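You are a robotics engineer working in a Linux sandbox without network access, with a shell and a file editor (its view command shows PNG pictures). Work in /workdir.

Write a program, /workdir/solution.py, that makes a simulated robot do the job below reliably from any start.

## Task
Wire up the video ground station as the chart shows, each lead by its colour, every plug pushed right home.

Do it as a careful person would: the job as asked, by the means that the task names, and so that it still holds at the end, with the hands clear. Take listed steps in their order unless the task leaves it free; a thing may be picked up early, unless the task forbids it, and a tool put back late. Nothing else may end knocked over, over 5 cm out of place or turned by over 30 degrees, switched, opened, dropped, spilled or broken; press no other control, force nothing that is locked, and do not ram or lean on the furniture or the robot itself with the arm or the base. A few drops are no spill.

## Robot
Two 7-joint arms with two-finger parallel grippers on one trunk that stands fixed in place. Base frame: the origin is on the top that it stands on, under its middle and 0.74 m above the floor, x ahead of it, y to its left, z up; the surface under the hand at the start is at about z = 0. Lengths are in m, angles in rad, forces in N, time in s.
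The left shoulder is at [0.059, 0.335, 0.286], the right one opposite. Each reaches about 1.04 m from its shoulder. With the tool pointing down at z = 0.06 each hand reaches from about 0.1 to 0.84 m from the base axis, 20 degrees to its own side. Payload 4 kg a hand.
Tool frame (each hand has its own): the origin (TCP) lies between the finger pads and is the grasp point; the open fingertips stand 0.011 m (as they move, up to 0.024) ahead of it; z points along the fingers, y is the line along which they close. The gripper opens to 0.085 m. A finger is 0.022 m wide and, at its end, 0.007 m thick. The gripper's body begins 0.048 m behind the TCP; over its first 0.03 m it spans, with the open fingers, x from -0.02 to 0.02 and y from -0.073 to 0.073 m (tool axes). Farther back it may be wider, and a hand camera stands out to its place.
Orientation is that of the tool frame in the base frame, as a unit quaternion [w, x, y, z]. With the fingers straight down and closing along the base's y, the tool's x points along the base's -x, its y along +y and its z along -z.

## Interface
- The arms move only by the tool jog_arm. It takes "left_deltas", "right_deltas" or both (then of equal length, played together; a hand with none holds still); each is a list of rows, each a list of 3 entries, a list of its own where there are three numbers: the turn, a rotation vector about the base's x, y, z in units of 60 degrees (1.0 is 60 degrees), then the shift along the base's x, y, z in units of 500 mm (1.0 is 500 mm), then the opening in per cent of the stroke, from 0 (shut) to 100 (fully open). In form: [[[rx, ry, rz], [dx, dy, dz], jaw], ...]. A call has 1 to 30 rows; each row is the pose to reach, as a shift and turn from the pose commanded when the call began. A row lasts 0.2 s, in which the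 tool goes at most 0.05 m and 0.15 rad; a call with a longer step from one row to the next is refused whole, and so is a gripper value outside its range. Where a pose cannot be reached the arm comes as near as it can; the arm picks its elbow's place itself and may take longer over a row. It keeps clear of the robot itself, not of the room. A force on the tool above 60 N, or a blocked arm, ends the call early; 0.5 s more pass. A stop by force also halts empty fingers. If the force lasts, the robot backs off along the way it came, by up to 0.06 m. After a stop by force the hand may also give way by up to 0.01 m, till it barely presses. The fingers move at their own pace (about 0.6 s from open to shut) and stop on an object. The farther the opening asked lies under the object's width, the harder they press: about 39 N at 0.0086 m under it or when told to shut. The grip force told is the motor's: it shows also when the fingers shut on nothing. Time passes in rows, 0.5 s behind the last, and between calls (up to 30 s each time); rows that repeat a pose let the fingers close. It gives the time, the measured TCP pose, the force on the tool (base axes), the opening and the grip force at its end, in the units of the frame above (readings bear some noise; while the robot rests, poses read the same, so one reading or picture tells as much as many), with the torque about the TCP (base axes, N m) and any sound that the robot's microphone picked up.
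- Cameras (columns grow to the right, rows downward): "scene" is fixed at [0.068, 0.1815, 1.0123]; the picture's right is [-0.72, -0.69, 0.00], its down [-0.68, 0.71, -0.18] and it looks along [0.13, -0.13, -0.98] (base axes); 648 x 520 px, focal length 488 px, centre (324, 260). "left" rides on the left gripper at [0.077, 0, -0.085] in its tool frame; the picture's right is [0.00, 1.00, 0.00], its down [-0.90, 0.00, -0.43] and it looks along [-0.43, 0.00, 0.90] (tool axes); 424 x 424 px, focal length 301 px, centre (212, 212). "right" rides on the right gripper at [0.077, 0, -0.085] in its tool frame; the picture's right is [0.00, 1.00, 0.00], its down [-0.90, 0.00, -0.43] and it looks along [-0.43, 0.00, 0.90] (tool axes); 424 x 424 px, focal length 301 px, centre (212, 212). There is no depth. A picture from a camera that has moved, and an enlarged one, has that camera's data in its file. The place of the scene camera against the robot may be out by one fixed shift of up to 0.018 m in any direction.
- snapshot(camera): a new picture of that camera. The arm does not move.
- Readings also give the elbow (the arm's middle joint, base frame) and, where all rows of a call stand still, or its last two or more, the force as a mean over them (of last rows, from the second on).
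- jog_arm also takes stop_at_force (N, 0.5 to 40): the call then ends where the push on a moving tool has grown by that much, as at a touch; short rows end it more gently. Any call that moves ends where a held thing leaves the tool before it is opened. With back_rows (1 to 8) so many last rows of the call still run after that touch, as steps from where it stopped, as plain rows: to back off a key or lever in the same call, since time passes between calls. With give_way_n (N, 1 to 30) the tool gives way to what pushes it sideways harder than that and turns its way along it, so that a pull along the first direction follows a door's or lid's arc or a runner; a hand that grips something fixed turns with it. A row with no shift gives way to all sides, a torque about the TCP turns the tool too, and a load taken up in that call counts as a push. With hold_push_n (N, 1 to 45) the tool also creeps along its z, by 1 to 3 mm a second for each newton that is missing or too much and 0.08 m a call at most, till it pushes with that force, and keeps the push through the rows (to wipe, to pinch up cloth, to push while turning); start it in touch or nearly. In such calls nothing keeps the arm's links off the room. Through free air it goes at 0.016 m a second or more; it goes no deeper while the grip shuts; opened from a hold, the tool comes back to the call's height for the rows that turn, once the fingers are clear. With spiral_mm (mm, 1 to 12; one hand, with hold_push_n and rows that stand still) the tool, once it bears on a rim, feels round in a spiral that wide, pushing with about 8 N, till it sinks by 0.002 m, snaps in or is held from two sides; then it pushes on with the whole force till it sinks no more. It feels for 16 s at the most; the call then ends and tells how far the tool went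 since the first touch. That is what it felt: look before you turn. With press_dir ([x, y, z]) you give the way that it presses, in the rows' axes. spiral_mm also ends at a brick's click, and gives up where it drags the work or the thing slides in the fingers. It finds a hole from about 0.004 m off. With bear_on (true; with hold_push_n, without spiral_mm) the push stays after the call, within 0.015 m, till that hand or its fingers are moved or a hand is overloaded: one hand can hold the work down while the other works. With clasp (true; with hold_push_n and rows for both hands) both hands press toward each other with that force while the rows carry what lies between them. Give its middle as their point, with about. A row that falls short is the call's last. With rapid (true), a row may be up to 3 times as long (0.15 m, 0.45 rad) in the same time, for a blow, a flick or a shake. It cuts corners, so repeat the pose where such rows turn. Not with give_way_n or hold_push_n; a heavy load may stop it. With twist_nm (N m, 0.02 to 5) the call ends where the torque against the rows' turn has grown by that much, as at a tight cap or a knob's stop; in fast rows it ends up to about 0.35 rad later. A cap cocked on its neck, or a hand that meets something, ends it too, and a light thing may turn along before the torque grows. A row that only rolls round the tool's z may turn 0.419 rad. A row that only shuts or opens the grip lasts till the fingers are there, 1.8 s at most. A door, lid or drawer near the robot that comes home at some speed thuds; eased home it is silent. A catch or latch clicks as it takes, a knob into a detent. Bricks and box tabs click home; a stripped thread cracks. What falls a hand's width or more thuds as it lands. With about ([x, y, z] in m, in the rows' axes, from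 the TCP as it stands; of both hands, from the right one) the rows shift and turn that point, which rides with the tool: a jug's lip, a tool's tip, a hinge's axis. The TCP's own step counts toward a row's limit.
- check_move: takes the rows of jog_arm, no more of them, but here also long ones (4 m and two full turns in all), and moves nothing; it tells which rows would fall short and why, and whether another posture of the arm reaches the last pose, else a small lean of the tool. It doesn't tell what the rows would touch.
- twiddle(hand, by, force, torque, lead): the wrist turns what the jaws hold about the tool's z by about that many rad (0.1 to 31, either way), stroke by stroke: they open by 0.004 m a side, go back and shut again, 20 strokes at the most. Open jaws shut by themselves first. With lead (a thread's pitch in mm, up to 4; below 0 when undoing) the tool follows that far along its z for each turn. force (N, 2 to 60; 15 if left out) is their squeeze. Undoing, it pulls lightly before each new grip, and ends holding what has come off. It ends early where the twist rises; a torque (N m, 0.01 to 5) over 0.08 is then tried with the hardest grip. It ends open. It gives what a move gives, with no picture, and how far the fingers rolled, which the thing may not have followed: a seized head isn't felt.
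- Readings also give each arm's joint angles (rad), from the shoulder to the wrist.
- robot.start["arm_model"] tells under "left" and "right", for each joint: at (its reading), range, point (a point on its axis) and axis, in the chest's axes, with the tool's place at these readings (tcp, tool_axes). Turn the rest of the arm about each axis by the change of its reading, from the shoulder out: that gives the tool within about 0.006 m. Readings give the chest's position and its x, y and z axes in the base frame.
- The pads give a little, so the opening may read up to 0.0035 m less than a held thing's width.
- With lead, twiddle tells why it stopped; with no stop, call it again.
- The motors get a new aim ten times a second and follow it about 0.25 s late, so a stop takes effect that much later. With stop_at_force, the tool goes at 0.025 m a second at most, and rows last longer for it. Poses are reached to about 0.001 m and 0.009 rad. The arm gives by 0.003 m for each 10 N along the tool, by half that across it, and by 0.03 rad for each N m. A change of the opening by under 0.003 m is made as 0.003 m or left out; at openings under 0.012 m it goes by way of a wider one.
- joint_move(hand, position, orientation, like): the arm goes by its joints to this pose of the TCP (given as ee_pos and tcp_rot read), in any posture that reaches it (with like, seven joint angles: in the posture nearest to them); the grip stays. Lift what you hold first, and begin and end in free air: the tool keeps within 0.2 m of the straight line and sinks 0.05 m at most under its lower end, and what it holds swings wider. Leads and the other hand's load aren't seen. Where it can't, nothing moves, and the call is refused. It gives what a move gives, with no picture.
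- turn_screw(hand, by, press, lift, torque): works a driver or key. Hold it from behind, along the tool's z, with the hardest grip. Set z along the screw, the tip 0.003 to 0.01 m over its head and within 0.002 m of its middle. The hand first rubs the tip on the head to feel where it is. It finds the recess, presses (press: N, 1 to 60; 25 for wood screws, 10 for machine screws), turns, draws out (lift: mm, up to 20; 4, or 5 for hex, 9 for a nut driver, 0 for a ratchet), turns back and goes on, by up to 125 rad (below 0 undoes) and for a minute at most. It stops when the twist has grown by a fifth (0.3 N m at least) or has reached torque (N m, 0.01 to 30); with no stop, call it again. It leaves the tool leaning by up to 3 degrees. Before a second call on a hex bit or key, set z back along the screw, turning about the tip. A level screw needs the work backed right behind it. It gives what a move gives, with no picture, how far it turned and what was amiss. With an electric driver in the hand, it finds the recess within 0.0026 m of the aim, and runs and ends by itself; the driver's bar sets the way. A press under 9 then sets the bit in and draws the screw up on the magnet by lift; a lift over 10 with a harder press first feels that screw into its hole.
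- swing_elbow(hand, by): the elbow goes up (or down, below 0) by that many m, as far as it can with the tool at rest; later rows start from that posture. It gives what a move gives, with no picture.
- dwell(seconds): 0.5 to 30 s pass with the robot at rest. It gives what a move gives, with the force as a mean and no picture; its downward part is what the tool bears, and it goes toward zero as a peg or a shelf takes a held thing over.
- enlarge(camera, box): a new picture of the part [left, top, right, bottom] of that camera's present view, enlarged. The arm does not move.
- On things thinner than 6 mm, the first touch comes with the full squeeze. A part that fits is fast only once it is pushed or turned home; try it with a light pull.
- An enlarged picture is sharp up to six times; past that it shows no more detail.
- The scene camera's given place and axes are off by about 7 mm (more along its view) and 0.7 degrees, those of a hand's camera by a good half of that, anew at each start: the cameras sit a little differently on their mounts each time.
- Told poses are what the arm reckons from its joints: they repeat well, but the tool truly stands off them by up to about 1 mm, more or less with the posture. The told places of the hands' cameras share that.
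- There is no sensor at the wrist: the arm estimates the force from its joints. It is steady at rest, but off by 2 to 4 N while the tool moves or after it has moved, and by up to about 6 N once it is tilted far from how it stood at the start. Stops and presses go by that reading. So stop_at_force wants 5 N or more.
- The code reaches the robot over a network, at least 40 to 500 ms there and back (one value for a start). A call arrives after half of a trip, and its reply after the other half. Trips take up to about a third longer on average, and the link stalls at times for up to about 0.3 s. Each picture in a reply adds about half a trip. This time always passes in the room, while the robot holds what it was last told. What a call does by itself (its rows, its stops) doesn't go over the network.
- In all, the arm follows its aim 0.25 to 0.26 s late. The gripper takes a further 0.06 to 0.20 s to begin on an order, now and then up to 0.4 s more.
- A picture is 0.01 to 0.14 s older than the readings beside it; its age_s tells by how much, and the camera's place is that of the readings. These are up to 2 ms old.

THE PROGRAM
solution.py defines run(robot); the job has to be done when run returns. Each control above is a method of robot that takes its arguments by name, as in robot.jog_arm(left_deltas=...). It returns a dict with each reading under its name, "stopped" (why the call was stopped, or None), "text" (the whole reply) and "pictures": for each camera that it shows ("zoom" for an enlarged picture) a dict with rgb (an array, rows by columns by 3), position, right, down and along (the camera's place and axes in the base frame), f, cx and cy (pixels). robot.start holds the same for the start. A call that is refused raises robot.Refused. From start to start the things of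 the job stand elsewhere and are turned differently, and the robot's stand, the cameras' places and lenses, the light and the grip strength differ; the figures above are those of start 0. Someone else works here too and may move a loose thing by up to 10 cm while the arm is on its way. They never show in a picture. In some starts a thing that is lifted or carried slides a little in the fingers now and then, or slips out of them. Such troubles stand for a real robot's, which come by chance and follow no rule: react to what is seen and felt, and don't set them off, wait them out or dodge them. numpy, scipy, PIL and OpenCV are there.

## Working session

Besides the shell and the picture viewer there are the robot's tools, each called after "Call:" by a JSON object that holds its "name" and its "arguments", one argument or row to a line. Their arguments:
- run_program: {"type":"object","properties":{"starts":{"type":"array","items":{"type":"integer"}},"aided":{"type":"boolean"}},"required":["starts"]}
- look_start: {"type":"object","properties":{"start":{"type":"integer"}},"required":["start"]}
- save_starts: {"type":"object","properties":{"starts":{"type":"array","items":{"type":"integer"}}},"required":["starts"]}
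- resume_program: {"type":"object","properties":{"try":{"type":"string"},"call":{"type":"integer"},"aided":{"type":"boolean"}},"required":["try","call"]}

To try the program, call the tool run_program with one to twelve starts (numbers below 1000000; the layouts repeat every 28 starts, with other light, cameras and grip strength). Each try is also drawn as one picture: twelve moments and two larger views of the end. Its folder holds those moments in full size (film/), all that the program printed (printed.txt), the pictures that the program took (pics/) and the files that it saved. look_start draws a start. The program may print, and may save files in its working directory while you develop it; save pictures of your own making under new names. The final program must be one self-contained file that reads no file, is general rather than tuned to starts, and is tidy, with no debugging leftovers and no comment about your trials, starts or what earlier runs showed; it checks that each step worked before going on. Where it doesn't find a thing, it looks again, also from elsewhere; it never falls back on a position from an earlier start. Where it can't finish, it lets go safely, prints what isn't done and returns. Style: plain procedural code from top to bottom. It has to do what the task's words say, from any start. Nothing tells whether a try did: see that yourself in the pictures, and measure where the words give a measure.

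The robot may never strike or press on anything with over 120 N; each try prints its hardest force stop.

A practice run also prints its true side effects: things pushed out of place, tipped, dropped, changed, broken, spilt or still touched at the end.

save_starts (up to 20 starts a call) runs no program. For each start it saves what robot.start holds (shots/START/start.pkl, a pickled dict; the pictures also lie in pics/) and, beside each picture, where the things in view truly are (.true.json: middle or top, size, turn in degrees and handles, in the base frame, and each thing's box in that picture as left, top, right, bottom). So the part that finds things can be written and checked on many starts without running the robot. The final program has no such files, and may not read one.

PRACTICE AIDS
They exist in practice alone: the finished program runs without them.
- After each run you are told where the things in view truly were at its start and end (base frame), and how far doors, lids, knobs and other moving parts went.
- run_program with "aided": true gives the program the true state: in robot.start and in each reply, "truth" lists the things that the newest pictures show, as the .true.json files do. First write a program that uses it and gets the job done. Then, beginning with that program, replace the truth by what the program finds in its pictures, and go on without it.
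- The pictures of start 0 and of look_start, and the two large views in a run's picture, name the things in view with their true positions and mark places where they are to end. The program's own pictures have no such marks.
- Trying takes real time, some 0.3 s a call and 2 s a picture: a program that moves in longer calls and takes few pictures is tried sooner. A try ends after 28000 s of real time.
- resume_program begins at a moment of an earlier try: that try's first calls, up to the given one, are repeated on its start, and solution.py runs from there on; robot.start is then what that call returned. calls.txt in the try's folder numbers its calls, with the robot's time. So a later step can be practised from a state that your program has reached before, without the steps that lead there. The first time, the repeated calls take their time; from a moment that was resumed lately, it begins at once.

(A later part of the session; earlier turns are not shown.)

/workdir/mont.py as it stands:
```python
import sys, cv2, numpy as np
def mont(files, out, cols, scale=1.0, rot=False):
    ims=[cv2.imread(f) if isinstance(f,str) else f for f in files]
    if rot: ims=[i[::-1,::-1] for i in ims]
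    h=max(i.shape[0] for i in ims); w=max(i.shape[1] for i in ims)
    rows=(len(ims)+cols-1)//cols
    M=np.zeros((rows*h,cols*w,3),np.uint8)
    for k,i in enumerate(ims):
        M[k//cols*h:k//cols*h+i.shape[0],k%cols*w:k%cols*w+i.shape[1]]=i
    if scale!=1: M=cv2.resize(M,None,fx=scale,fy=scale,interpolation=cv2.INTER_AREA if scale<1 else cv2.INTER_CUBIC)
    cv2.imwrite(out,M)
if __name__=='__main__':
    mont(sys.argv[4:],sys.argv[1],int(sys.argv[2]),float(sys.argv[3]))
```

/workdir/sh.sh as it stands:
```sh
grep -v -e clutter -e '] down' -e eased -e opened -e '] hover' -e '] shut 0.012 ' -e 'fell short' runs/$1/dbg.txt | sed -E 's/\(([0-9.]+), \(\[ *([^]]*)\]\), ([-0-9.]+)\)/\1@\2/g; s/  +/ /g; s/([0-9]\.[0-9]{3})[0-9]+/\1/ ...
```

Call:
{"name": "run_program", "arguments": {
  "starts": [30,32,37,40,41,42,48,50,53,54,29,34],
  "aided": true
}}

```text
start 30: the program ran to its end; ended at 796 s after 515 calls; force stops 0; side effects: none; picture: runs/015_start30/film.png
truly, at the start (base frame, m): white power lead middle [0.29, 0.368, 0.003]; white power plug middle [0.377, 0.402, 0.006], turned -84.0 degrees; white power plug middle [0.382, 0.353, 0.006], turned -84.0 degrees; green video lead middle [0.186, 0.178, 0.004]; green video plug middle [0.308, 0.197, 0.006], turned -92.0 degrees; green video plug middle [0.307, 0.147, 0.006], turned -94.0 degrees; orange power lead middle [0.198, 0.089, 0.002]; orange power plug middle [0.301, 0.08, 0.006], turned -108.0 degrees; orange power plug middle [0.284, 0.033, 0.006], turned -108.0 degrees; red power lead middle [0.215, -0.132, 0.002]; red power plug middle [0.297, -0.042, 0.006], turned -54.0 degrees; red power plug middle [0.326, -0.083, 0.006], turned -54.0 degrees; yellow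 video lead middle [0.123, -0.219, 0.003]; yellow video plug middle [0.218, -0.235, 0.006], turned -115.0 degrees; yellow video plug middle [0.197, -0.28, 0.006], turned -115.0 degrees; wiring chart middle [0.588, 0.083, 0.133], turned -90.0 degrees
truly, at the end (base frame, m): white power lead middle [0.291, 0.025, 0.023]; white power plug middle [0.376, 0.082, 0.048], turned -90.0 degrees; white power plug middle [0.376, -0.03, 0.048], turned -90.0 degrees; green video lead middle [0.264, -0.019, 0.018]; green video plug middle [0.378, 0.125, 0.048], turned -90.0 degrees; green video plug middle [0.378, -0.16, 0.048], turned -90.0 degrees; orange power lead middle [0.28, -0.139, 0.024]; orange power plug middle [0.376, -0.073, 0.048], turned -90.0 degrees; orange power plug middle [0.376, -0.205, 0.048], turned -90.0 degrees; red power lead middle [0.275, 0.179, 0.025]; red power plug middle [0.376, 0.013, 0.048], turned -90.0 degrees; red power plug middle [0.376, 0.282, 0.048], turned 90.0 degrees; yellow video lead middle [0.298, 0.188, 0.028]; yellow video plug middle [0.378, 0.238, 0.048], turned -90.0 degrees; yellow video plug middle [0.378, 0.168, 0.048], turned -90.0 degrees
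real time 1356 calls 515 troubles 1

start 32: the program ran to its end; ended at 949 s after 565 calls; force stops 0; side effects: none; picture: runs/015_start32/film.png
truly, at the start (base frame, m): white power lead middle [0.214, 0.332, 0.003]; white power plug middle [0.287, 0.392, 0.006], turned -66.0 degrees; white power plug middle [0.307, 0.346, 0.006], turned -66.0 degrees; green video lead middle [0.144, 0.142, 0.002]; green video plug middle [0.261, 0.182, 0.006], turned -83.0 degrees; green video plug middle [0.267, 0.132, 0.006], turned -83.0 degrees; orange power lead middle [0.223, -0.059, 0.004]; orange power plug middle [0.285, 0.019, 0.006], turned -55.0 degrees; orange power plug middle [0.315, -0.012, 0.006], turned -46.0 degrees; red power lead middle [0.24, -0.098, 0.002]; red power plug middle [0.356, -0.065, 0.006], turned -85.0 degrees; red power plug middle [0.359, -0.114, 0.006], turned -86.0 degrees; yellow video lead middle [0.239, -0.157, 0.005]; yellow video plug middle [0.336, -0.165, 0.006], turned -108.0 degrees; yellow video plug middle [0.317, -0.211, 0.006], turned -110.0 degrees; wiring chart middle [0.586, 0.06, 0.133], turned -90.0 degrees
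truly, at the end (base frame, m): white power lead middle [0.293, 0.014, 0.036]; white power plug middle [0.376, -0.03, 0.048], turned 90.0 degrees; white power plug middle [0.376, 0.082, 0.048], turned 90.0 degrees; green video lead middle [0.264, -0.024, 0.018]; green video plug middle [0.379, 0.125, 0.048], turned -90.0 degrees; green video plug middle [0.378, -0.16, 0.048], turned -90.0 degrees; orange power lead middle [0.281, -0.139, 0.024]; orange power plug middle [0.376, -0.073, 0.048], turned -90.0 degrees; orange power plug middle [0.376, -0.205, 0.048], turned -90.0 degrees; red power lead middle [0.261, 0.148, 0.018]; red power plug middle [0.376, 0.282, 0.048], turned -90.0 degrees; red power plug middle [0.376, 0.013, 0.048], turned -92.0 degrees; yellow video lead middle [0.354, 0.174, 0.027]; yellow video plug middle [0.379, 0.168, 0.048], turned -90.0 degrees; yellow video plug middle [0.379, 0.238, 0.048], turned -90.0 degrees
real time 1545 calls 565 troubles 1

start 37: the program ran to its end; ended at 669 s after 397 calls; force stops 0; side effects: none; picture: runs/015_start37/film.png
truly, at the start (base frame, m): white power lead middle [0.218, 0.369, 0.003]; white power plug middle [0.313, 0.371, 0.006], turned -104.0 degrees; white power plug middle [0.301, 0.323, 0.006], turned -104.0 degrees; green video lead middle [0.183, 0.161, 0.002]; green video plug middle [0.293, 0.221, 0.006], turned -73.0 degrees; green video plug middle [0.307, 0.173, 0.006], turned -74.0 degrees; orange power lead middle [0.189, 0.065, 0.006]; orange power plug middle [0.293, 0.074, 0.006], turned -95.0 degrees; orange power plug middle [0.284, 0.026, 0.006], turned -100.0 degrees; red power lead middle [0.163, 0.021, 0.003]; red power plug middle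 [0.277, -0.018, 0.006], turned -120.0 degrees; red power plug middle [0.252, -0.061, 0.006], turned -120.0 degrees; yellow video lead middle [0.259, -0.151, 0.003]; yellow video plug middle [0.355, -0.147, 0.006], turned -102.0 degrees; yellow video plug middle [0.344, -0.195, 0.006], turned -102.0 degrees; wiring chart middle [0.586, 0.11, 0.133], turned -90.0 degrees
truly, at the end (base frame, m): white power lead middle [0.289, 0.077, 0.027]; white power plug middle [0.376, 0.132, 0.049], turned -90.0 degrees; white power plug middle [0.376, 0.02, 0.048], turned -90.0 degrees; green video lead middle [0.265, 0.038, 0.018]; green video plug middle [0.379, 0.175, 0.048], turned -90.0 degrees; green video plug middle [0.378, -0.11, 0.048], turned -90.0 degrees; orange power lead middle [0.281, -0.089, 0.025]; orange power plug middle [0.376, -0.023, 0.049], turned -90.0 degrees; orange power plug middle [0.376, -0.155, 0.048], turned -90.0 degrees; red power lead middle [0.262, 0.197, 0.018]; red power plug middle [0.376, 0.332, 0.048], turned -90.0 degrees; red power plug middle [0.376, 0.063, 0.049], turned -90.0 degrees; yellow video lead middle [0.296, 0.248, 0.033]; yellow video plug middle [0.379, 0.218, 0.048], turned 87.0 degrees; yellow video plug middle [0.379, 0.288, 0.048], turned -90.0 degrees
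real time 1168 calls 397 troubles 0

start 40: the program ran to its end; ended at 876 s after 461 calls; force stops 0; side effects: none; picture: runs/015_start40/film.png
truly, at the start (base frame, m): white power lead middle [0.245, 0.41, 0.003]; white power plug middle [0.338, 0.429, 0.006], turned -94.0 degrees; white power plug middle [0.334, 0.379, 0.006], turned -94.0 degrees; green video lead middle [0.258, 0.243, 0.002]; green video plug middle [0.379, 0.215, 0.006], turned -114.0 degrees; green video plug middle [0.358, 0.17, 0.006], turned -114.0 degrees; orange power lead middle [0.284, -0.031, 0.002]; orange power plug middle [0.36, 0.039, 0.006], turned -61.0 degrees; orange power plug middle [0.383, -0.005, 0.006], turned -61.0 degrees; red power lead middle [0.265, -0.1, 0.005]; red power plug middle [0.396, -0.065, 0.006], turned -84.0 degrees; red power plug middle [0.401, -0.115, 0.006], turned -84.0 degrees; yellow video lead middle [0.24, -0.172, 0.003]; yellow video plug middle [0.335, -0.154, 0.006], turned -95.0 degrees; yellow video plug middle [0.331, -0.204, 0.006], turned -95.0 degrees; wing rib middle [0.308, -0.337, 0.026], turned -90.0 degrees
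truly, at the end (base frame, m): white power lead middle [0.341, 0.076, 0.023]; white power plug middle [0.426, 0.132, 0.048], turned -90.0 degrees; white power plug middle [0.426, 0.02, 0.048], turned -90.0 degrees; green video lead middle [0.314, 0.034, 0.018]; green video plug middle [0.428, 0.175, 0.048], turned -90.0 degrees; green video plug middle [0.428, -0.11, 0.048], turned -90.0 degrees; orange power lead middle [0.331, -0.088, 0.024]; orange power plug middle [0.426, -0.023, 0.049], turned -89.0 degrees; orange power plug middle [0.426, -0.155, 0.048], turned -90.0 degrees; red power lead middle [0.304, 0.194, 0.021]; red power plug middle [0.426, 0.332, 0.049], turned -90.0 degrees; red power plug middle [0.426, 0.063, 0.048], turned -90.0 degrees; yellow video lead middle [0.344, 0.25, 0.034]; yellow video plug middle [0.428, 0.218, 0.048], turned 64.0 degrees; yellow video plug middle [0.428, 0.288, 0.048], turned -90.0 degrees
real time 1323 calls 461 troubles 0

start 41: the program ran to its end; ended at 595 s after 359 calls; force stops 0; side effects: none; picture: runs/015_start41/film.png
truly, at the start (base frame, m): white power lead middle [0.177, 0.396, 0.003]; white power plug middle [0.271, 0.402, 0.006], turned -102.0 degrees; white power plug middle [0.261, 0.353, 0.006], turned -102.0 degrees; green video lead middle [0.23, 0.219, 0.002]; green video plug middle [0.354, 0.221, 0.006], turned -101.0 degrees; green video plug middle [0.345, 0.171, 0.006], turned -101.0 degrees; orange power lead middle [0.224, 0.002, 0.002]; orange power plug middle [0.321, 0.034, 0.006], turned -89.0 degrees; orange power plug middle [0.325, -0.016, 0.006], turned -85.0 degrees; red power lead middle [0.197, -0.03, 0.004]; red power plug middle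 [0.308, -0.07, 0.006], turned -109.0 degrees; red power plug middle [0.287, -0.112, 0.006], turned -116.0 degrees; yellow video lead middle [0.105, -0.15, 0.003]; yellow video plug middle [0.199, -0.127, 0.006], turned -92.0 degrees; yellow video plug middle [0.198, -0.177, 0.006], turned -92.0 degrees; wiring chart middle [0.585, -0.015, 0.133], turned -90.0 degrees
truly, at the end (base frame, m): white power lead middle [0.292, 0.02, 0.024]; white power plug middle [0.376, 0.082, 0.048], turned -85.0 degrees; white power plug middle [0.376, -0.03, 0.048], turned -90.0 degrees; green video lead middle [0.264, -0.013, 0.018]; green video plug middle [0.378, 0.125, 0.048], turned -90.0 degrees; green video plug middle [0.378, -0.16, 0.048], turned -90.0 degrees; orange power lead middle [0.281, -0.14, 0.024]; orange power plug middle [0.376, -0.073, 0.048], turned -90.0 degrees; orange power plug middle [0.376, -0.205, 0.048], turned -90.0 degrees; red power lead middle [0.262, 0.144, 0.018]; red power plug middle [0.376, 0.282, 0.049], turned -90.0 degrees; red power plug middle [0.376, 0.013, 0.048], turned -90.0 degrees; yellow video lead middle [0.29, 0.207, 0.024]; yellow video plug middle [0.378, 0.238, 0.048], turned -90.0 degrees; yellow video plug middle [0.378, 0.168, 0.048], turned -90.0 degrees
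real time 1031 calls 359 troubles 0

start 42: the program ran to its end; ended at 761 s after 368 calls; force stops 0; side effects: none; picture: runs/015_start42/film.png
truly, at the start (base frame, m): white power lead middle [0.304, 0.418, 0.003]; white power plug middle [0.397, 0.403, 0.006], turned -114.0 degrees; white power plug middle [0.376, 0.358, 0.006], turned -114.0 degrees; green video lead middle [0.202, 0.199, 0.002]; green video plug middle [0.315, 0.249, 0.006], turned -78.0 degrees; green video plug middle [0.325, 0.2, 0.006], turned -78.0 degrees; orange power lead middle [0.301, 0.2, 0.005]; orange power plug middle [0.409, 0.195, 0.006], turned -111.0 degrees; orange power plug middle [0.391, 0.148, 0.006], turned -111.0 degrees; red power lead middle [0.285, -0.059, 0.002]; red power plug middle [0.373, 0.025, 0.006], turned -58.0 degrees; red power plug middle [0.399, -0.018, 0.006], turned -58.0 degrees; yellow video lead middle [0.277, -0.214, 0.003]; yellow video plug middle [0.341, -0.143, 0.006], turned -57.0 degrees; yellow video plug middle [0.368, -0.184, 0.006], turned -57.0 degrees; wiring chart middle [0.636, 0.16, 0.133], turned -90.0 degrees
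truly, at the end (base frame, m): white power lead middle [0.34, 0.122, 0.022]; white power plug middle [0.426, 0.182, 0.047], turned -90.0 degrees; white power plug middle [0.426, 0.07, 0.047], turned -90.0 degrees; green video lead middle [0.314, 0.074, 0.018]; green video plug middle [0.429, 0.225, 0.048], turned -90.0 degrees; green video plug middle [0.428, -0.06, 0.048], turned -90.0 degrees; orange power lead middle [0.327, -0.04, 0.025]; orange power plug middle [0.426, 0.027, 0.049], turned -90.0 degrees; orange power plug middle [0.426, -0.105, 0.048], turned -90.0 degrees; red power lead middle [0.312, 0.246, 0.018]; red power plug middle [0.426, 0.382, 0.049], turned -90.0 degrees; red power plug middle [0.426, 0.113, 0.048], turned -91.0 degrees; yellow video lead middle [0.34, 0.304, 0.024]; yellow video plug middle [0.428, 0.338, 0.048], turned -90.0 degrees; yellow video plug middle [0.429, 0.268, 0.048], turned -90.0 degrees
real time 1202 calls 368 troubles 0

start 48: the program ran to its end; ended at 1192 s after 722 calls; force stops 0; side effects: none; picture: runs/015_start48/film.png
truly, at the start (base frame, m): white power lead middle [0.236, 0.336, 0.004]; white power plug middle [0.331, 0.33, 0.006], turned -111.0 degrees; white power plug middle [0.312, 0.282, 0.006], turned -108.0 degrees; green video lead middle [0.232, 0.228, 0.003]; green video plug middle [0.358, 0.234, 0.006], turned -99.0 degrees; green video plug middle [0.346, 0.183, 0.006], turned -94.0 degrees; orange power lead middle [0.216, 0.125, 0.003]; orange power plug middle [0.315, 0.132, 0.006], turned -103.0 degrees; orange power plug middle [0.313, 0.075, 0.006], turned -106.0 degrees; red power lead middle [0.19, -0.004, 0.002]; red power plug middle [0.304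, -0.046, 0.006], turned -122.0 degrees; red power plug middle [0.277, -0.088, 0.006], turned -122.0 degrees; yellow video lead middle [0.209, -0.227, 0.003]; yellow video plug middle [0.298, -0.191, 0.006], turned -83.0 degrees; yellow video plug middle [0.304, -0.24, 0.006], turned -83.0 degrees; solder reel middle [0.625, -0.34, 0.013], turned -120.0 degrees
truly, at the end (base frame, m): white power lead middle [0.289, 0.031, 0.025]; white power plug middle [0.376, 0.082, 0.048], turned -90.0 degrees; white power plug middle [0.376, -0.03, 0.048], turned -90.0 degrees; green video lead middle [0.273, 0.013, 0.018]; green video plug middle [0.379, 0.125, 0.048], turned -90.0 degrees; green video plug middle [0.378, -0.16, 0.048], turned -91.0 degrees; orange power lead middle [0.286, -0.131, 0.022]; orange power plug middle [0.376, -0.073, 0.048], turned -90.0 degrees; orange power plug middle [0.376, -0.205, 0.048], turned -91.0 degrees; red power lead middle [0.266, 0.14, 0.029]; red power plug middle [0.376, 0.282, 0.048], turned 90.0 degrees; red power plug middle [0.376, 0.013, 0.048], turned -90.0 degrees; yellow video lead middle [0.289, 0.213, 0.033]; yellow video plug middle [0.379, 0.168, 0.048], turned 103.0 degrees; yellow video plug middle [0.379, 0.238, 0.048], turned -68.0 degrees
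real time 1753 calls 722 troubles 8

start 50: the program ran to its end; ended at 1026 s after 481 calls; force stops 0; side effects: none; picture: runs/015_start50/film.png
truly, at the start (base frame, m): white power lead middle [0.182, 0.412, 0.003]; white power plug middle [0.274, 0.43, 0.006], turned -95.0 degrees; white power plug middle [0.27, 0.38, 0.006], turned -95.0 degrees; green video lead middle [0.222, 0.311, 0.003]; green video plug middle [0.354, 0.262, 0.006], turned -125.0 degrees; green video plug middle [0.325, 0.221, 0.006], turned -125.0 degrees; orange power lead middle [0.222, 0.123, 0.002]; orange power plug middle [0.32, 0.097, 0.006], turned -115.0 degrees; orange power plug middle [0.299, 0.053, 0.006], turned -122.0 degrees; red power lead middle [0.151, 0.011, 0.002]; red power plug middle [0.272, 0.004, 0.006], turned -106.0 degrees; red power plug middle [0.259, -0.045, 0.006], turned -106.0 degrees; yellow video lead middle [0.225, -0.096, 0.003]; yellow video plug middle [0.321, -0.102, 0.006], turned -109.0 degrees; yellow video plug middle [0.305, -0.149, 0.006], turned -109.0 degrees; wiring chart middle [0.588, 0.171, 0.133], turned -90.0 degrees
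truly, at the end (base frame, m): white power lead middle [0.292, 0.121, 0.024]; white power plug middle [0.376, 0.182, 0.048], turned -90.0 degrees; white power plug middle [0.376, 0.07, 0.048], turned -90.0 degrees; green video lead middle [0.258, 0.093, 0.019]; green video plug middle [0.379, 0.225, 0.048], turned -90.0 degrees; green video plug middle [0.378, -0.06, 0.048], turned -90.0 degrees; orange power lead middle [0.28, -0.041, 0.024]; orange power plug middle [0.376, 0.027, 0.048], turned -90.0 degrees; orange power plug middle [0.376, -0.105, 0.048], turned -90.0 degrees; red power lead middle [0.26, 0.245, 0.02]; red power plug middle [0.376, 0.382, 0.048], turned -90.0 degrees; red power plug middle [0.376, 0.113, 0.048], turned -90.0 degrees; yellow video lead middle [0.294, 0.299, 0.034]; yellow video plug middle [0.378, 0.268, 0.048], turned 119.0 degrees; yellow video plug middle [0.379, 0.338, 0.048], turned -90.0 degrees
real time 1477 calls 481 troubles 0

start 53: the program ran to its end; ended at 929 s after 459 calls; force stops 0; side effects: none; picture: runs/015_start53/film.png
truly, at the start (base frame, m): white power lead middle [0.377, 0.449, 0.003]; white power plug middle [0.461, 0.492, 0.006], turned -79.0 degrees; white power plug middle [0.471, 0.443, 0.006], turned -78.0 degrees; green video lead middle [0.294, 0.23, 0.003]; green video plug middle [0.38, 0.318, 0.006], turned -56.0 degrees; green video plug middle [0.409, 0.277, 0.006], turned -55.0 degrees; orange power lead middle [0.296, 0.116, 0.003]; orange power plug middle [0.398, 0.101, 0.006], turned -113.0 degrees; orange power plug middle [0.379, 0.054, 0.006], turned -113.0 degrees; red power lead middle [0.185, -0.017, 0.002]; red power plug middle [0.292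, 0.039, 0.006], turned -74.0 degrees; red power plug middle [0.306, -0.009, 0.006], turned -74.0 degrees; yellow video lead middle [0.279, -0.101, 0.003]; yellow video plug middle [0.373, -0.122, 0.006], turned -118.0 degrees; yellow video plug middle [0.35, -0.166, 0.006], turned -118.0 degrees; wiring chart middle [0.636, 0.16, 0.133], turned -90.0 degrees
truly, at the end (base frame, m): white power lead middle [0.34, 0.126, 0.024]; white power plug middle [0.426, 0.182, 0.048], turned -90.0 degrees; white power plug middle [0.426, 0.07, 0.048], turned -90.0 degrees; green video lead middle [0.323, 0.08, 0.019]; green video plug middle [0.428, 0.225, 0.048], turned -90.0 degrees; green video plug middle [0.428, -0.06, 0.048], turned -90.0 degrees; orange power lead middle [0.332, -0.05, 0.021]; orange power plug middle [0.426, 0.027, 0.048], turned -90.0 degrees; orange power plug middle [0.426, -0.105, 0.048], turned -90.0 degrees; red power lead middle [0.312, 0.248, 0.018]; red power plug middle [0.426, 0.382, 0.048], turned -90.0 degrees; red power plug middle [0.426, 0.113, 0.048], turned -90.0 degrees; yellow video lead middle [0.344, 0.296, 0.036]; yellow video plug middle [0.428, 0.268, 0.048], turned 85.0 degrees; yellow video plug middle [0.428, 0.338, 0.048], turned -90.0 degrees
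real time 1383 calls 459 troubles 0

start 54: the program ran to its end; ended at 989 s after 502 calls; force stops 0; side effects: none; picture: runs/015_start54/film.png
truly, at the start (base frame, m): white power lead middle [0.262, 0.41, 0.003]; white power plug middle [0.346, 0.451, 0.006], turned -79.0 degrees; white power plug middle [0.356, 0.402, 0.006], turned -79.0 degrees; green video lead middle [0.119, 0.171, 0.003]; green video plug middle [0.213, 0.251, 0.006], turned -60.0 degrees; green video plug middle [0.238, 0.208, 0.006], turned -62.0 degrees; orange power lead middle [0.206, 0.099, 0.002]; orange power plug middle [0.301, 0.139, 0.006], turned -82.0 degrees; orange power plug middle [0.309, 0.089, 0.006], turned -82.0 degrees; red power lead middle [0.195, -0.029, 0.002]; red power plug middle [0.299, 0.034, 0.006], turned -71.0 degrees; red power plug middle [0.315, -0.013, 0.006], turned -71.0 degrees; yellow video lead middle [0.211, -0.22, 0.003]; yellow video plug middle [0.275, -0.148, 0.006], turned -57.0 degrees; yellow video plug middle [0.302, -0.19, 0.006], turned -57.0 degrees; wiring chart middle [0.536, 0.11, 0.133], turned -90.0 degrees
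truly, at the end (base frame, m): white power lead middle [0.241, 0.075, 0.025]; white power plug middle [0.326, 0.132, 0.048], turned -90.0 degrees; white power plug middle [0.326, 0.02, 0.048], turned -90.0 degrees; green video lead middle [0.214, 0.033, 0.019]; green video plug middle [0.328, 0.175, 0.048], turned -90.0 degrees; green video plug middle [0.328, -0.11, 0.048], turned -90.0 degrees; orange power lead middle [0.23, -0.088, 0.022]; orange power plug middle [0.326, -0.023, 0.047], turned -90.0 degrees; orange power plug middle [0.326, -0.155, 0.048], turned -90.0 degrees; red power lead middle [0.214, 0.199, 0.028]; red power plug middle [0.326, 0.332, 0.048], turned 90.0 degrees; red power plug middle [0.326, 0.063, 0.048], turned -90.0 degrees; yellow video lead middle [0.255, 0.267, 0.046]; yellow video plug middle [0.329, 0.218, 0.048], turned -95.0 degrees; yellow video plug middle [0.328, 0.288, 0.048], turned -90.0 degrees
real time 1480 calls 502 troubles 0

start 29: the program ran to its end; ended at 680 s after 372 calls; force stops 0; side effects: none; picture: runs/015_start29/film.png
truly, at the start (base frame, m): white power lead middle [0.187, 0.328, 0.003]; white power plug middle [0.276, 0.36, 0.006], turned -86.0 degrees; white power plug middle [0.28, 0.311, 0.006], turned -86.0 degrees; green video lead middle [0.182, 0.18, 0.002]; green video plug middle [0.304, 0.199, 0.006], turned -93.0 degrees; green video plug middle [0.302, 0.149, 0.006], turned -93.0 degrees; orange power lead middle [0.311, 0.036, 0.002]; orange power plug middle [0.413, 0.021, 0.006], turned -112.0 degrees; orange power plug middle [0.394, -0.025, 0.006], turned -112.0 degrees; red power lead middle [0.216, -0.093, 0.002]; red power plug middle [0.336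, -0.076, 0.006], turned -94.0 degrees; red power plug middle [0.333, -0.126, 0.006], turned -94.0 degrees; yellow video lead middle [0.191, -0.275, 0.003]; yellow video plug middle [0.281, -0.241, 0.006], turned -85.0 degrees; yellow video plug middle [0.286, -0.291, 0.006], turned -85.0 degrees; wiring chart middle [0.636, 0.06, 0.133], turned -90.0 degrees
truly, at the end (base frame, m): white power lead middle [0.341, 0.024, 0.024]; white power plug middle [0.426, 0.082, 0.049], turned -90.0 degrees; white power plug middle [0.426, -0.03, 0.048], turned -90.0 degrees; green video lead middle [0.315, -0.015, 0.018]; green video plug middle [0.429, 0.125, 0.048], turned -90.0 degrees; green video plug middle [0.428, -0.16, 0.048], turned -90.0 degrees; orange power lead middle [0.331, -0.137, 0.024]; orange power plug middle [0.426, -0.073, 0.048], turned -90.0 degrees; orange power plug middle [0.426, -0.205, 0.048], turned -89.0 degrees; red power lead middle [0.312, 0.144, 0.019]; red power plug middle [0.426, 0.282, 0.048], turned -90.0 degrees; red power plug middle [0.426, 0.013, 0.048], turned -90.0 degrees; yellow video lead middle [0.355, 0.191, 0.03]; yellow video plug middle [0.428, 0.168, 0.048], turned -90.0 degrees; yellow video plug middle [0.429, 0.238, 0.048], turned -90.0 degrees
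real time 1097 calls 372 troubles 0

start 34: the program ran to its end; ended at 865 s after 422 calls; force stops 0; side effects: none; picture: runs/015_start34/film.png
truly, at the start (base frame, m): white power lead middle [0.22, 0.338, 0.003]; white power plug middle [0.298, 0.391, 0.006], turned -71.0 degrees; white power plug middle [0.314, 0.344, 0.006], turned -71.0 degrees; green video lead middle [0.181, 0.203, 0.002]; green video plug middle [0.3, 0.235, 0.006], turned -87.0 degrees; green video plug middle [0.303, 0.185, 0.006], turned -87.0 degrees; orange power lead middle [0.275, 0.122, 0.002]; orange power plug middle [0.381, 0.127, 0.006], turned -110.0 degrees; orange power plug middle [0.364, 0.08, 0.006], turned -110.0 degrees; red power lead middle [0.278, -0.073, 0.002]; red power plug middle [0.379, -0.006, 0.006], turned -68.0 degrees; red power plug middle [0.398, -0.053, 0.006], turned -68.0 degrees; yellow video lead middle [0.257, -0.281, 0.003]; yellow video plug middle [0.33, -0.225, 0.006], turned -57.0 degrees; yellow video plug middle [0.357, -0.267, 0.006], turned -57.0 degrees; wiring chart middle [0.636, 0.11, 0.133], turned -90.0 degrees
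truly, at the end (base frame, m): white power lead middle [0.34, 0.078, 0.023]; white power plug middle [0.426, 0.132, 0.047], turned -90.0 degrees; white power plug middle [0.426, 0.02, 0.048], turned -90.0 degrees; green video lead middle [0.313, 0.034, 0.017]; green video plug middle [0.428, 0.175, 0.048], turned -90.0 degrees; green video plug middle [0.428, -0.11, 0.048], turned -90.0 degrees; orange power lead middle [0.33, -0.098, 0.025]; orange power plug middle [0.426, -0.023, 0.048], turned -90.0 degrees; orange power plug middle [0.426, -0.155, 0.048], turned -91.0 degrees; red power lead middle [0.345, 0.19, 0.019]; red power plug middle [0.426, 0.332, 0.048], turned -90.0 degrees; red power plug middle [0.426, 0.063, 0.048], turned -90.0 degrees; yellow video lead middle [0.341, 0.267, 0.024]; yellow video plug middle [0.428, 0.288, 0.048], turned -90.0 degrees; yellow video plug middle [0.429, 0.218, 0.048], turned -90.0 degrees
real time 1327 calls 422 troubles 0
```

```bash
cd /workdir; for r in runs/015_*; do echo "== $(basename $r)"; grep -e '#' -e TROUBLE -e '] drag' -e '] shift' $r/dbg.txt | sed -E 's/[][(),]//g; s/\x27//g; s/ +/ /g; s/([0-9]\.[0-9]{3})[0-9]+/\1/g' | cut -c1-140; done
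```

```text
== 015_start29
54 shift red 3 288 left 0.0 0.0 0.001 0.0 -0.197 -0.204
== 015_start30
51 shift red 3 288 left 0.0 0.0 0.001 0.0 -0.173 -0.174
180 shift white 4 384 right 0.3 -0.01 0.001 0.0 -0.097 0.258
275 shift red 4 0 False
277 shift red 4 0 False
280 drag red 4 416 left -0.195 -0.065 0.03 0. -0.305 -0.154 0.171
411 shift yellow 4 0 False
416 drag yellow 4 528 right -0.17 0.184 -0.721 0. -0.252 0.142 -0.008
 # 422 jog_arm pop | 
473 TROUBLE yellow the fingers met something on the way down
== 015_start32
36 shift yellow 3 288 left 0.0 0.0 0.001 0.0 -0.119 -0.291
60 shift red 3 276 left 0.3 0.0 0.001 0.0 -0.186 -0.153
240 shift red 4 0 False
242 shift red 4 0 False
244 drag red 4 0 False
250 drag red 4 560 left -0.191 -0.142 -2.99 0. -0.247 -0.068 -0.188
364 shift yellow 4 0 False
366 drag yellow 4 0 False
366 TROUBLE yellow no hand can get at the yellow lead
376 shift yellow 4 0 False
382 drag yellow 4 16 right -0.091 0.092 3.069 0. -0.101 0.202 3.699
 # 387 jog_arm pop | 
426 shift white 4 0 False
429 drag white 4 464 right -0.112 0.162 -1.907 0. -0.115 -0.013 0.112
452 drag white 4 416 right -0.064 0.063 -2.931 -0.35 -0.132 0.153 0.672
 # 457 jog_arm pop | 
== 015_start34
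44 shift red 3 288 left 0.3 0.0 0.001 0.0 -0.216 -0.237
288 shift red 4 0 False
291 drag red 4 320 right -0.113 0.045 -0.73 0. -0.272 0.095 -0.067
== 015_start37
40 shift yellow 3 288 left 0.3 0.0 0.001 0.0 -0.126 -0.29 
63 shift red 3 240 left 0.0 0.0 0.001 0.0 -0.173 -0.219
209 shift white 4 0 False
212 drag white 4 560 right -0.09 -0.016 -1.019 0. -0.088 0.089 -0.248
== 015_start40
57 shift red 3 288 left 0.3 0.0 0.001 0.0 -0.213 -0.162
212 shift white 4 384 left -0.3 0.0 0.001 0.0 -0.139 0.258
== 015_start41
36 shift red 3 240 left 0.0 0.0 0.001 0.0 -0.209 -0.225
247 shift red 4 192 left -0.3 0.0 0.001 0.0 -0.151 0.153
== 015_start42
44 shift red 3 288 left 0.3 0.0 0.001 0.0 -0.18 -0.18
== 015_start48
46 shift yellow 3 288 left 0.0 0.0 0.001 0.0 -0.119 -0.291
69 shift red 3 264 left 0.0 0.0 0.001 0.0 -0.173 -0.237
223 TROUBLE white the plug did not go in
259 TROUBLE white the plug did not go in
297 shift white 4 0 False
300 drag white 4 320 right -0.187 0.013 -2.1 0. -0.118 -0.09 0.112
379 shift red 4 0 False
381 drag red 4 0 False
381 TROUBLE red no hand can get at the red lead
404 shift red 4 0 False
406 drag red 4 0 False
406 TROUBLE red no hand can get at the red lead
416 shift red 4 0 False
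418 drag red 4 0 False
418 TROUBLE red no hand can get at the red lead
430 drag red 4 0 False
430 TROUBLE red no hand can get at the red lead
440 shift red 4 0 False
442 drag red 4 0 False
442 TROUBLE red no hand can get at the red lead
452 shift red 4 0 False
454 drag red 4 0 False
454 TROUBLE red no hand can get at the red lead
471 shift red 4 16 left 0.6 0.01 0.001 3.141 -0.194 0.076
516 drag yellow 4 672 left -0.159 -0.291 -2.999 0. -0.147 -0.234 0.164
583 shift yellow 4 0 False
589 drag yellow 4 192 right -0.134 0.226 -1.888 0. -0.21 0.193 0.952
 # 596 jog_arm pop | 
644 shift yellow 4 0 False
647 drag yellow 4 320 right -0.188 0.218 -1.762 0. -0.094 0.309 0.727
== 015_start50
45 shift red 3 204 left -0.3 0.0 0.001 0.0 -0.202 -0.27 
181 shift white 4 384 left -0.3 0.0 0.001 0.0 -0.121 0.234
239 shift white 4 0 False
242 drag white 4 480 right -0.158 0.05 0.874 0. -0.23 0.077 -0.135
 # 249 jog_arm pop | 
== 015_start53
52 shift red 3 288 left 0.0 0.0 0.001 0.0 -0.209 -0.27 
193 shift white 4 0 False
195 shift white 4 304 False
198 drag white 4 640 left -0.093 0.306 -0.544 -0.35 -0.117 0.222 1.002
234 shift white 4 208 right 0.6 -0.01 0.001 0.0 -0.101 0.177
== 015_start54
50 shift yellow 3 288 left 0.3 0.0 0.001 0.0 -0.114 -0.255
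72 shift red 3 156 left 0.3 0.0 0.001 0.0 -0.189 -0.225
198 shift white 4 64 False
203 shift white 4 384 False
210 drag white 4 640 right -0.048 0.326 -2.452 -0.35 -0.121 0.17 0.221
322 shift red 4 48 False
327 drag red 4 560 right -0.152 0.123 -1.407 0. -0.262 0.12 0.172
362 shift red 4 384 right 0.3 0.0 0.001 0.0 -0.204 0.107
453 shift yellow 4 96 right 0.0 0.0 0.001 3.141 -0.107 0.162
```

```bash
cd /workdir && cat vw.py; bash sh.sh 015_start30 | awk -F'[][]' '$2>=262 && $2<=300 || $2>=380 && $2<=480' | cut -c1-150; echo; bash sh.sh 015_start48 | awk -F'[][]' '$2>=170 && $2<=262' | cut -c1-150
```

```text
import sys,pickle,cv2,numpy as np
from mont import mont
def pics(run,ns):
    L=pickle.load(open(f'/workdir/runs/{run}/log.pkl','rb')); out=[]
    for n in ns:
        k=n
        while not L[k][2].get('pictures'): k-=1
        im=cv2.imdecode(list(L[k][2]['pictures'].values())[0]['rgb'],1)[::-1,::-1,::-1].copy()
        cv2.putText(im,f'{run[4:]}:{k}',(4,18),0,0.6,(255,255,255),1); out.append(im)
    return out
if __name__=='__main__':
    ims=[]
    for a in sys.argv[3:]:
        run,ns=a.split(':'); ims+=pics(run,[int(x) for x in ns.split(',')])
    mont(ims,'/workdir/v/a.png',int(sys.argv[1]),float(sys.argv[2]))
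[267] measure red left 0.88 (([ 0.297, -0.044, 0.004]), ([36.121, -0.545])) ERR [-1.4 -1.5 -2. ] yaw 0.1 pitch -0.5 (tilt 90)
[273] measure red left 0.77 (([ 0.236, -0.122, 0.006]), ([21.318, -0.176])) ERR [-0.9 -0.7 -0.2] yaw 0.3 pitch -0.2 (tilt 90)
[275] shift red 4 0 False
[277] shift red 4 0 False
[280] drag red 4 416 ('left', ([-0.195, -0.065]), ([0.03, 0. ]), ([-0.305, -0.154]), 0.171)
[284] shut 0.002 [ 0.118 0.092 0.6 -4.423 -6.025 -1.922] [ 0.3 -1.4 -1. ]
[291] search red (-0.12, 0.03) [0.94@-0.214, -0.1 , 0.78@-0.153, -0.121, 0.54@-0.232, -0.121, 0.53@-
[293] search red (-0.09, 0.3) [0.94@-0.214, -0.1 , 0.78@-0.153, -0.121, 0.54@-0.232, -0.121, 0.53@-0
[296] search red (-0.11, -0.24) [0.96@-0.215, -0.097, 0.78@-0.153, -0.121, 0.54@-0.232, -0.121, 0.53
[299] search red (-0.01, 0.36) [0.96@-0.215, -0.097, 0.78@-0.153, -0.121, 0.54@-0.232, -0.121, 0.53@
[382] measure yellow left 0.96 (([ 0.219, -0.247, 0.005]), ([ 1.692, -0.081])) ERR [ 0.6 -1.8 -0.6] yaw -0.3 pitch -0.1 (tilt 90)
[385] plug_in yellow 1 600 ('left', (0.08, -0.004, 0.001), 0.029, 0.25) [-0.089 0.174 0. ] (([0.379, 0.267, 0.226, 0.396]), 0.129)
[395] line_up 0.9 [-0.492 -1.144 -0.478] 3.9 0.96 [-0.501 0.431] ERR [ 1.5 -0.3 -0.5] yaw -0.0 pitch -0.3 (tilt 92)
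[397] push -1.0 snap [-27.9 -5.5 7.1] 0.012
[403] search yellow (-0.12, 0.03) [0.94@-0.114, 0.131, 0.81@-0.048, 0.264, 0.8@-0.09 , 0.282, 0.68@-
[409] measure yellow left 0.85 (([0.275, 0.125, 0.017]), ([-52.774, 7.883])) ERR [ 0.7 -0.2 1.3] yaw -1.8 pitch 7.9 (tilt 95)
[409] plug_in yellow 2 0 False None False
[411] shift yellow 4 0 False
[416] drag yellow 4 528 ('right', ([-0.17 , 0.184]), ([-0.721, 0. ]), ([-0.252, 0.142]), -0.008)
[420] shut 0.002 [-0.179 -0.534 0.3 -6.514 -1.868 -0.711] [ 0.8 -1.2 0.3]
[427] check 0 0.95 1.0 -0.0 ERR [-0.8 -2.5 -0.2] yaw 179.9 pitch -0.1 (tilt 91)
[428] check 1 0.51 -0.1 0.6 ERR [ -0.3 -46.4 2.4] yaw -179.5 pitch 0.0 (tilt 91)
[430] check 3 0.98 0.7 0.2 ERR [-0.3 -2.8 -0.1] yaw 0.1 pitch -0.2 (tilt 90)
[431] check 4 0.97 1.1 0.2 ERR [-1.2 -2.9 -0.2] yaw 0.1 pitch -0.0 (tilt 92)
[432] check 5 0.98 0.9 0.1 ERR [-1. -2.4 0.2] yaw 0.0 pitch -0.1 (tilt 90)
[433] check 6 0.8 0.8 0.3 ERR [-1. -2.4 0.1] yaw 0.3 pitch -0.1 (tilt 89)
[435] check 7 0.99 1.0 -0.5 ERR [-1.2 -2.2 -0.1] yaw -0.5 pitch -0.3 (tilt 89)
[436] check 8 0.82 1.0 0.1 ERR [-0.9 -1.8 0.9] yaw 0.1 pitch 0.2 (tilt 90)
[437] check 9 0.99 0.9 0.0 ERR [-1.3 -2. 0.2] yaw -0.0 pitch -0.1 (tilt 90)
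[439] search yellow (-0.12, 0.03) [1.0@-0.159, 0.151, 0.99@-0.074, 0.175, 0.69@-0.162, 0.214, 0.67@-
[445] measure yellow right 0.94 (([0.317, 0.171, 0.006]), ([-18.444, -1.038])) ERR [ 0.9 -3. -0.4] yaw 0.6 pitch -1.0 (tilt 90)
[446] plug_in yellow 1 40 ('right', (0.2, -0.004, 0.001), -0.321, 0.0) None False
[453] line_up 0.94 [ 0.19 -2.157 0.225] 2.4 0.88 [-0.905 0.002] ERR [ 0.5 -0.9 -0.5] yaw 0.2 pitch 0.1 (tilt 91)
[456] push -0.4 snap [-17.8 -5.1 3.1] 0.012
[462] search yellow (-0.12, 0.03) [1.0@-0.158, 0.154, 0.77@-0.056, 0.256, 0.67@-0.087, 0.254, 0.62@-
[468] measure yellow right 0.94 (([0.232, 0.149, 0.005]), ([ 0.837, -6.118])) ERR [-0.1 -3. -1.8] yaw -0.2 pitch -6.1 (tilt 85)
[469] plug_in yellow 2 40 ('right', (0.2, -0.004, 0.001), 0.014, 0.0) None False
[473] TROUBLE yellow the fingers met something on the way down
[476] search yellow (-0.12, 0.03) [0.99@-0.146, 0.153, 0.79@-0.049, 0.259, 0.69@-0.085, 0.262, 0.68@

[173] shut 0.011 [0.037 0.536 0.789 1.101 3.478 4.39 ] [ 0.4 -1.3 -0.7]
[175] line_up 0.87 [0.826 0.22 0.956] 1.9 0.88 [0.24 0.866] ERR [-1.4 -0.5 -0. ] yaw -0.9 pitch 0.0 (tilt 90)
[179] push 0.0 snap [-2.3 0.5 2. ] 0.011
[185] search white (-0.12, 0.03) [0.94@-0.075, 0.281]
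[188] search white (-0.09, 0.3) [0.97@-0.06 , 0.329, 0.95@-0.078, 0.281, 0.57@-0.103, 0.29 , 0.56@-0
[194] measure white left 0.97 (([0.311, 0.282, 0.007]), ([-15.18 , 0.048])) ERR [-0.9 0.3 1. ] yaw -0.2 pitch 0.0 (tilt 90)
[200] plug_in white 6 600 ('right', (0.2, -0.004, 0.001), -0.264, 0.0) [-0.107 0.042 0. ] (([ 0.388, 0.056, 0.262, -0.049]), 0.138)
[206] shut 0.012 [ 0.383 -0.084 -0.599 6.885 1.438 0.164] [-0.3 -1.5 0.3]
[210] line_up 0.63 [ 2.769 -2.484 3.128] 10.9 0.73 [-0.31 -0.897] ERR [-2.7 -0.3 0.9] yaw 0.4 pitch -0.2 (tilt 90)
[214] push 6.4 None [-2.6 -0.6 -0.4] 0.011
[217] push 6.4 None [-2.4 -1.4 -0.2] 0.011
[222] push 6.4 None [-2.5 -1.4 -1.2] 0.011
[223] TROUBLE white the plug did not go in
[230] search white (-0.12, 0.03) [0.96@-0.115, 0.071, 0.96@-0.07 , -0.004, 0.56@-0.135, 0.053, 0.54@
[236] measure white right 0.96 (([ 0.316, -0.007, 0.007]), ([ 4.561, -5.947])) ERR [ 0.1 -3. -1.2] yaw -0.4 pitch -5.9 (tilt 84)
[237] plug_in white 6 40 ('right', (0.2, -0.004, 0.001), 0.079, 0.0) None False
[244] shut 0.011 [-0.587 -0.002 0.153 -1.191 2.337 6.158] [-1.5 -0.7 0.1]
[246] line_up 0.59 [ 3.205 -2.478 3.626] 7.4 0.72 [-0.296 -0.601] ERR [-0.4 -0.4 -1.5] yaw 0.3 pitch -0.2 (tilt 88)
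[249] push 5.1 None [-1.9 -0.4 -2.7] 0.011
[252] push 5.3 None [-1.6 -1. 0. ] 0.011
[255] push 4.8 None [-2.8 -1. -1.2] 0.011
[258] push 5.6 None [-2.9 0.1 0.8] 0.011
[259] TROUBLE white the plug did not go in
```

```bash
cd /workdir && python vw.py 4 1.0 015_start48:210,246 015_start30:262,280,403,416,439,476; bash sh.sh 015_start48 | awk -F'[][]' '$2>=262 && $2<=295' | cut -c1-150
```

```text
[266] search white (-0.12, 0.03) [0.95@-0.077, 0.033, 0.94@-0.114, 0.075, 0.54@-0.105, 0.033, 0.51@-
[272] measure white right 0.96 (([0.31 , 0.032, 0.007]), ([ 6.064, -5.968])) ERR [-0.9 -3.2 -0.4] yaw 0.1 pitch -6.0 (tilt 84)
[273] plug_in white 6 40 ('right', (0.2, -0.004, 0.001), 0.105, 0.0) None False
[278] shut 0.011 [-0.247 0.339 0.706 2.828 -1.385 0.813] [-0.5 -2.4 0.3]
[280] line_up 0.74 [ 0.271 -2.363 0.194] -0.5 0.72 [ 0.005 -0.902] ERR [-1.1 -0.7 -0.8] yaw 0.4 pitch 0.1 (tilt 90)
[283] push -0.0 snap [-1.9 -1.3 -0.6] 0.011
[289] search white (-0.12, 0.03) [0.96@-0.109, 0.076, 0.52@-0.127, 0.055, 0.49@-0.051, -0.042, 0.47@
[295] measure white right 0.95 (([0.279, 0.073, 0.006]), ([42.489, -1.473])) ERR [-2.4 -3.1 -0.3] yaw 0.5 pitch -1.5 (tilt 89)
[295] plug_in white 4 0 False None False
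```

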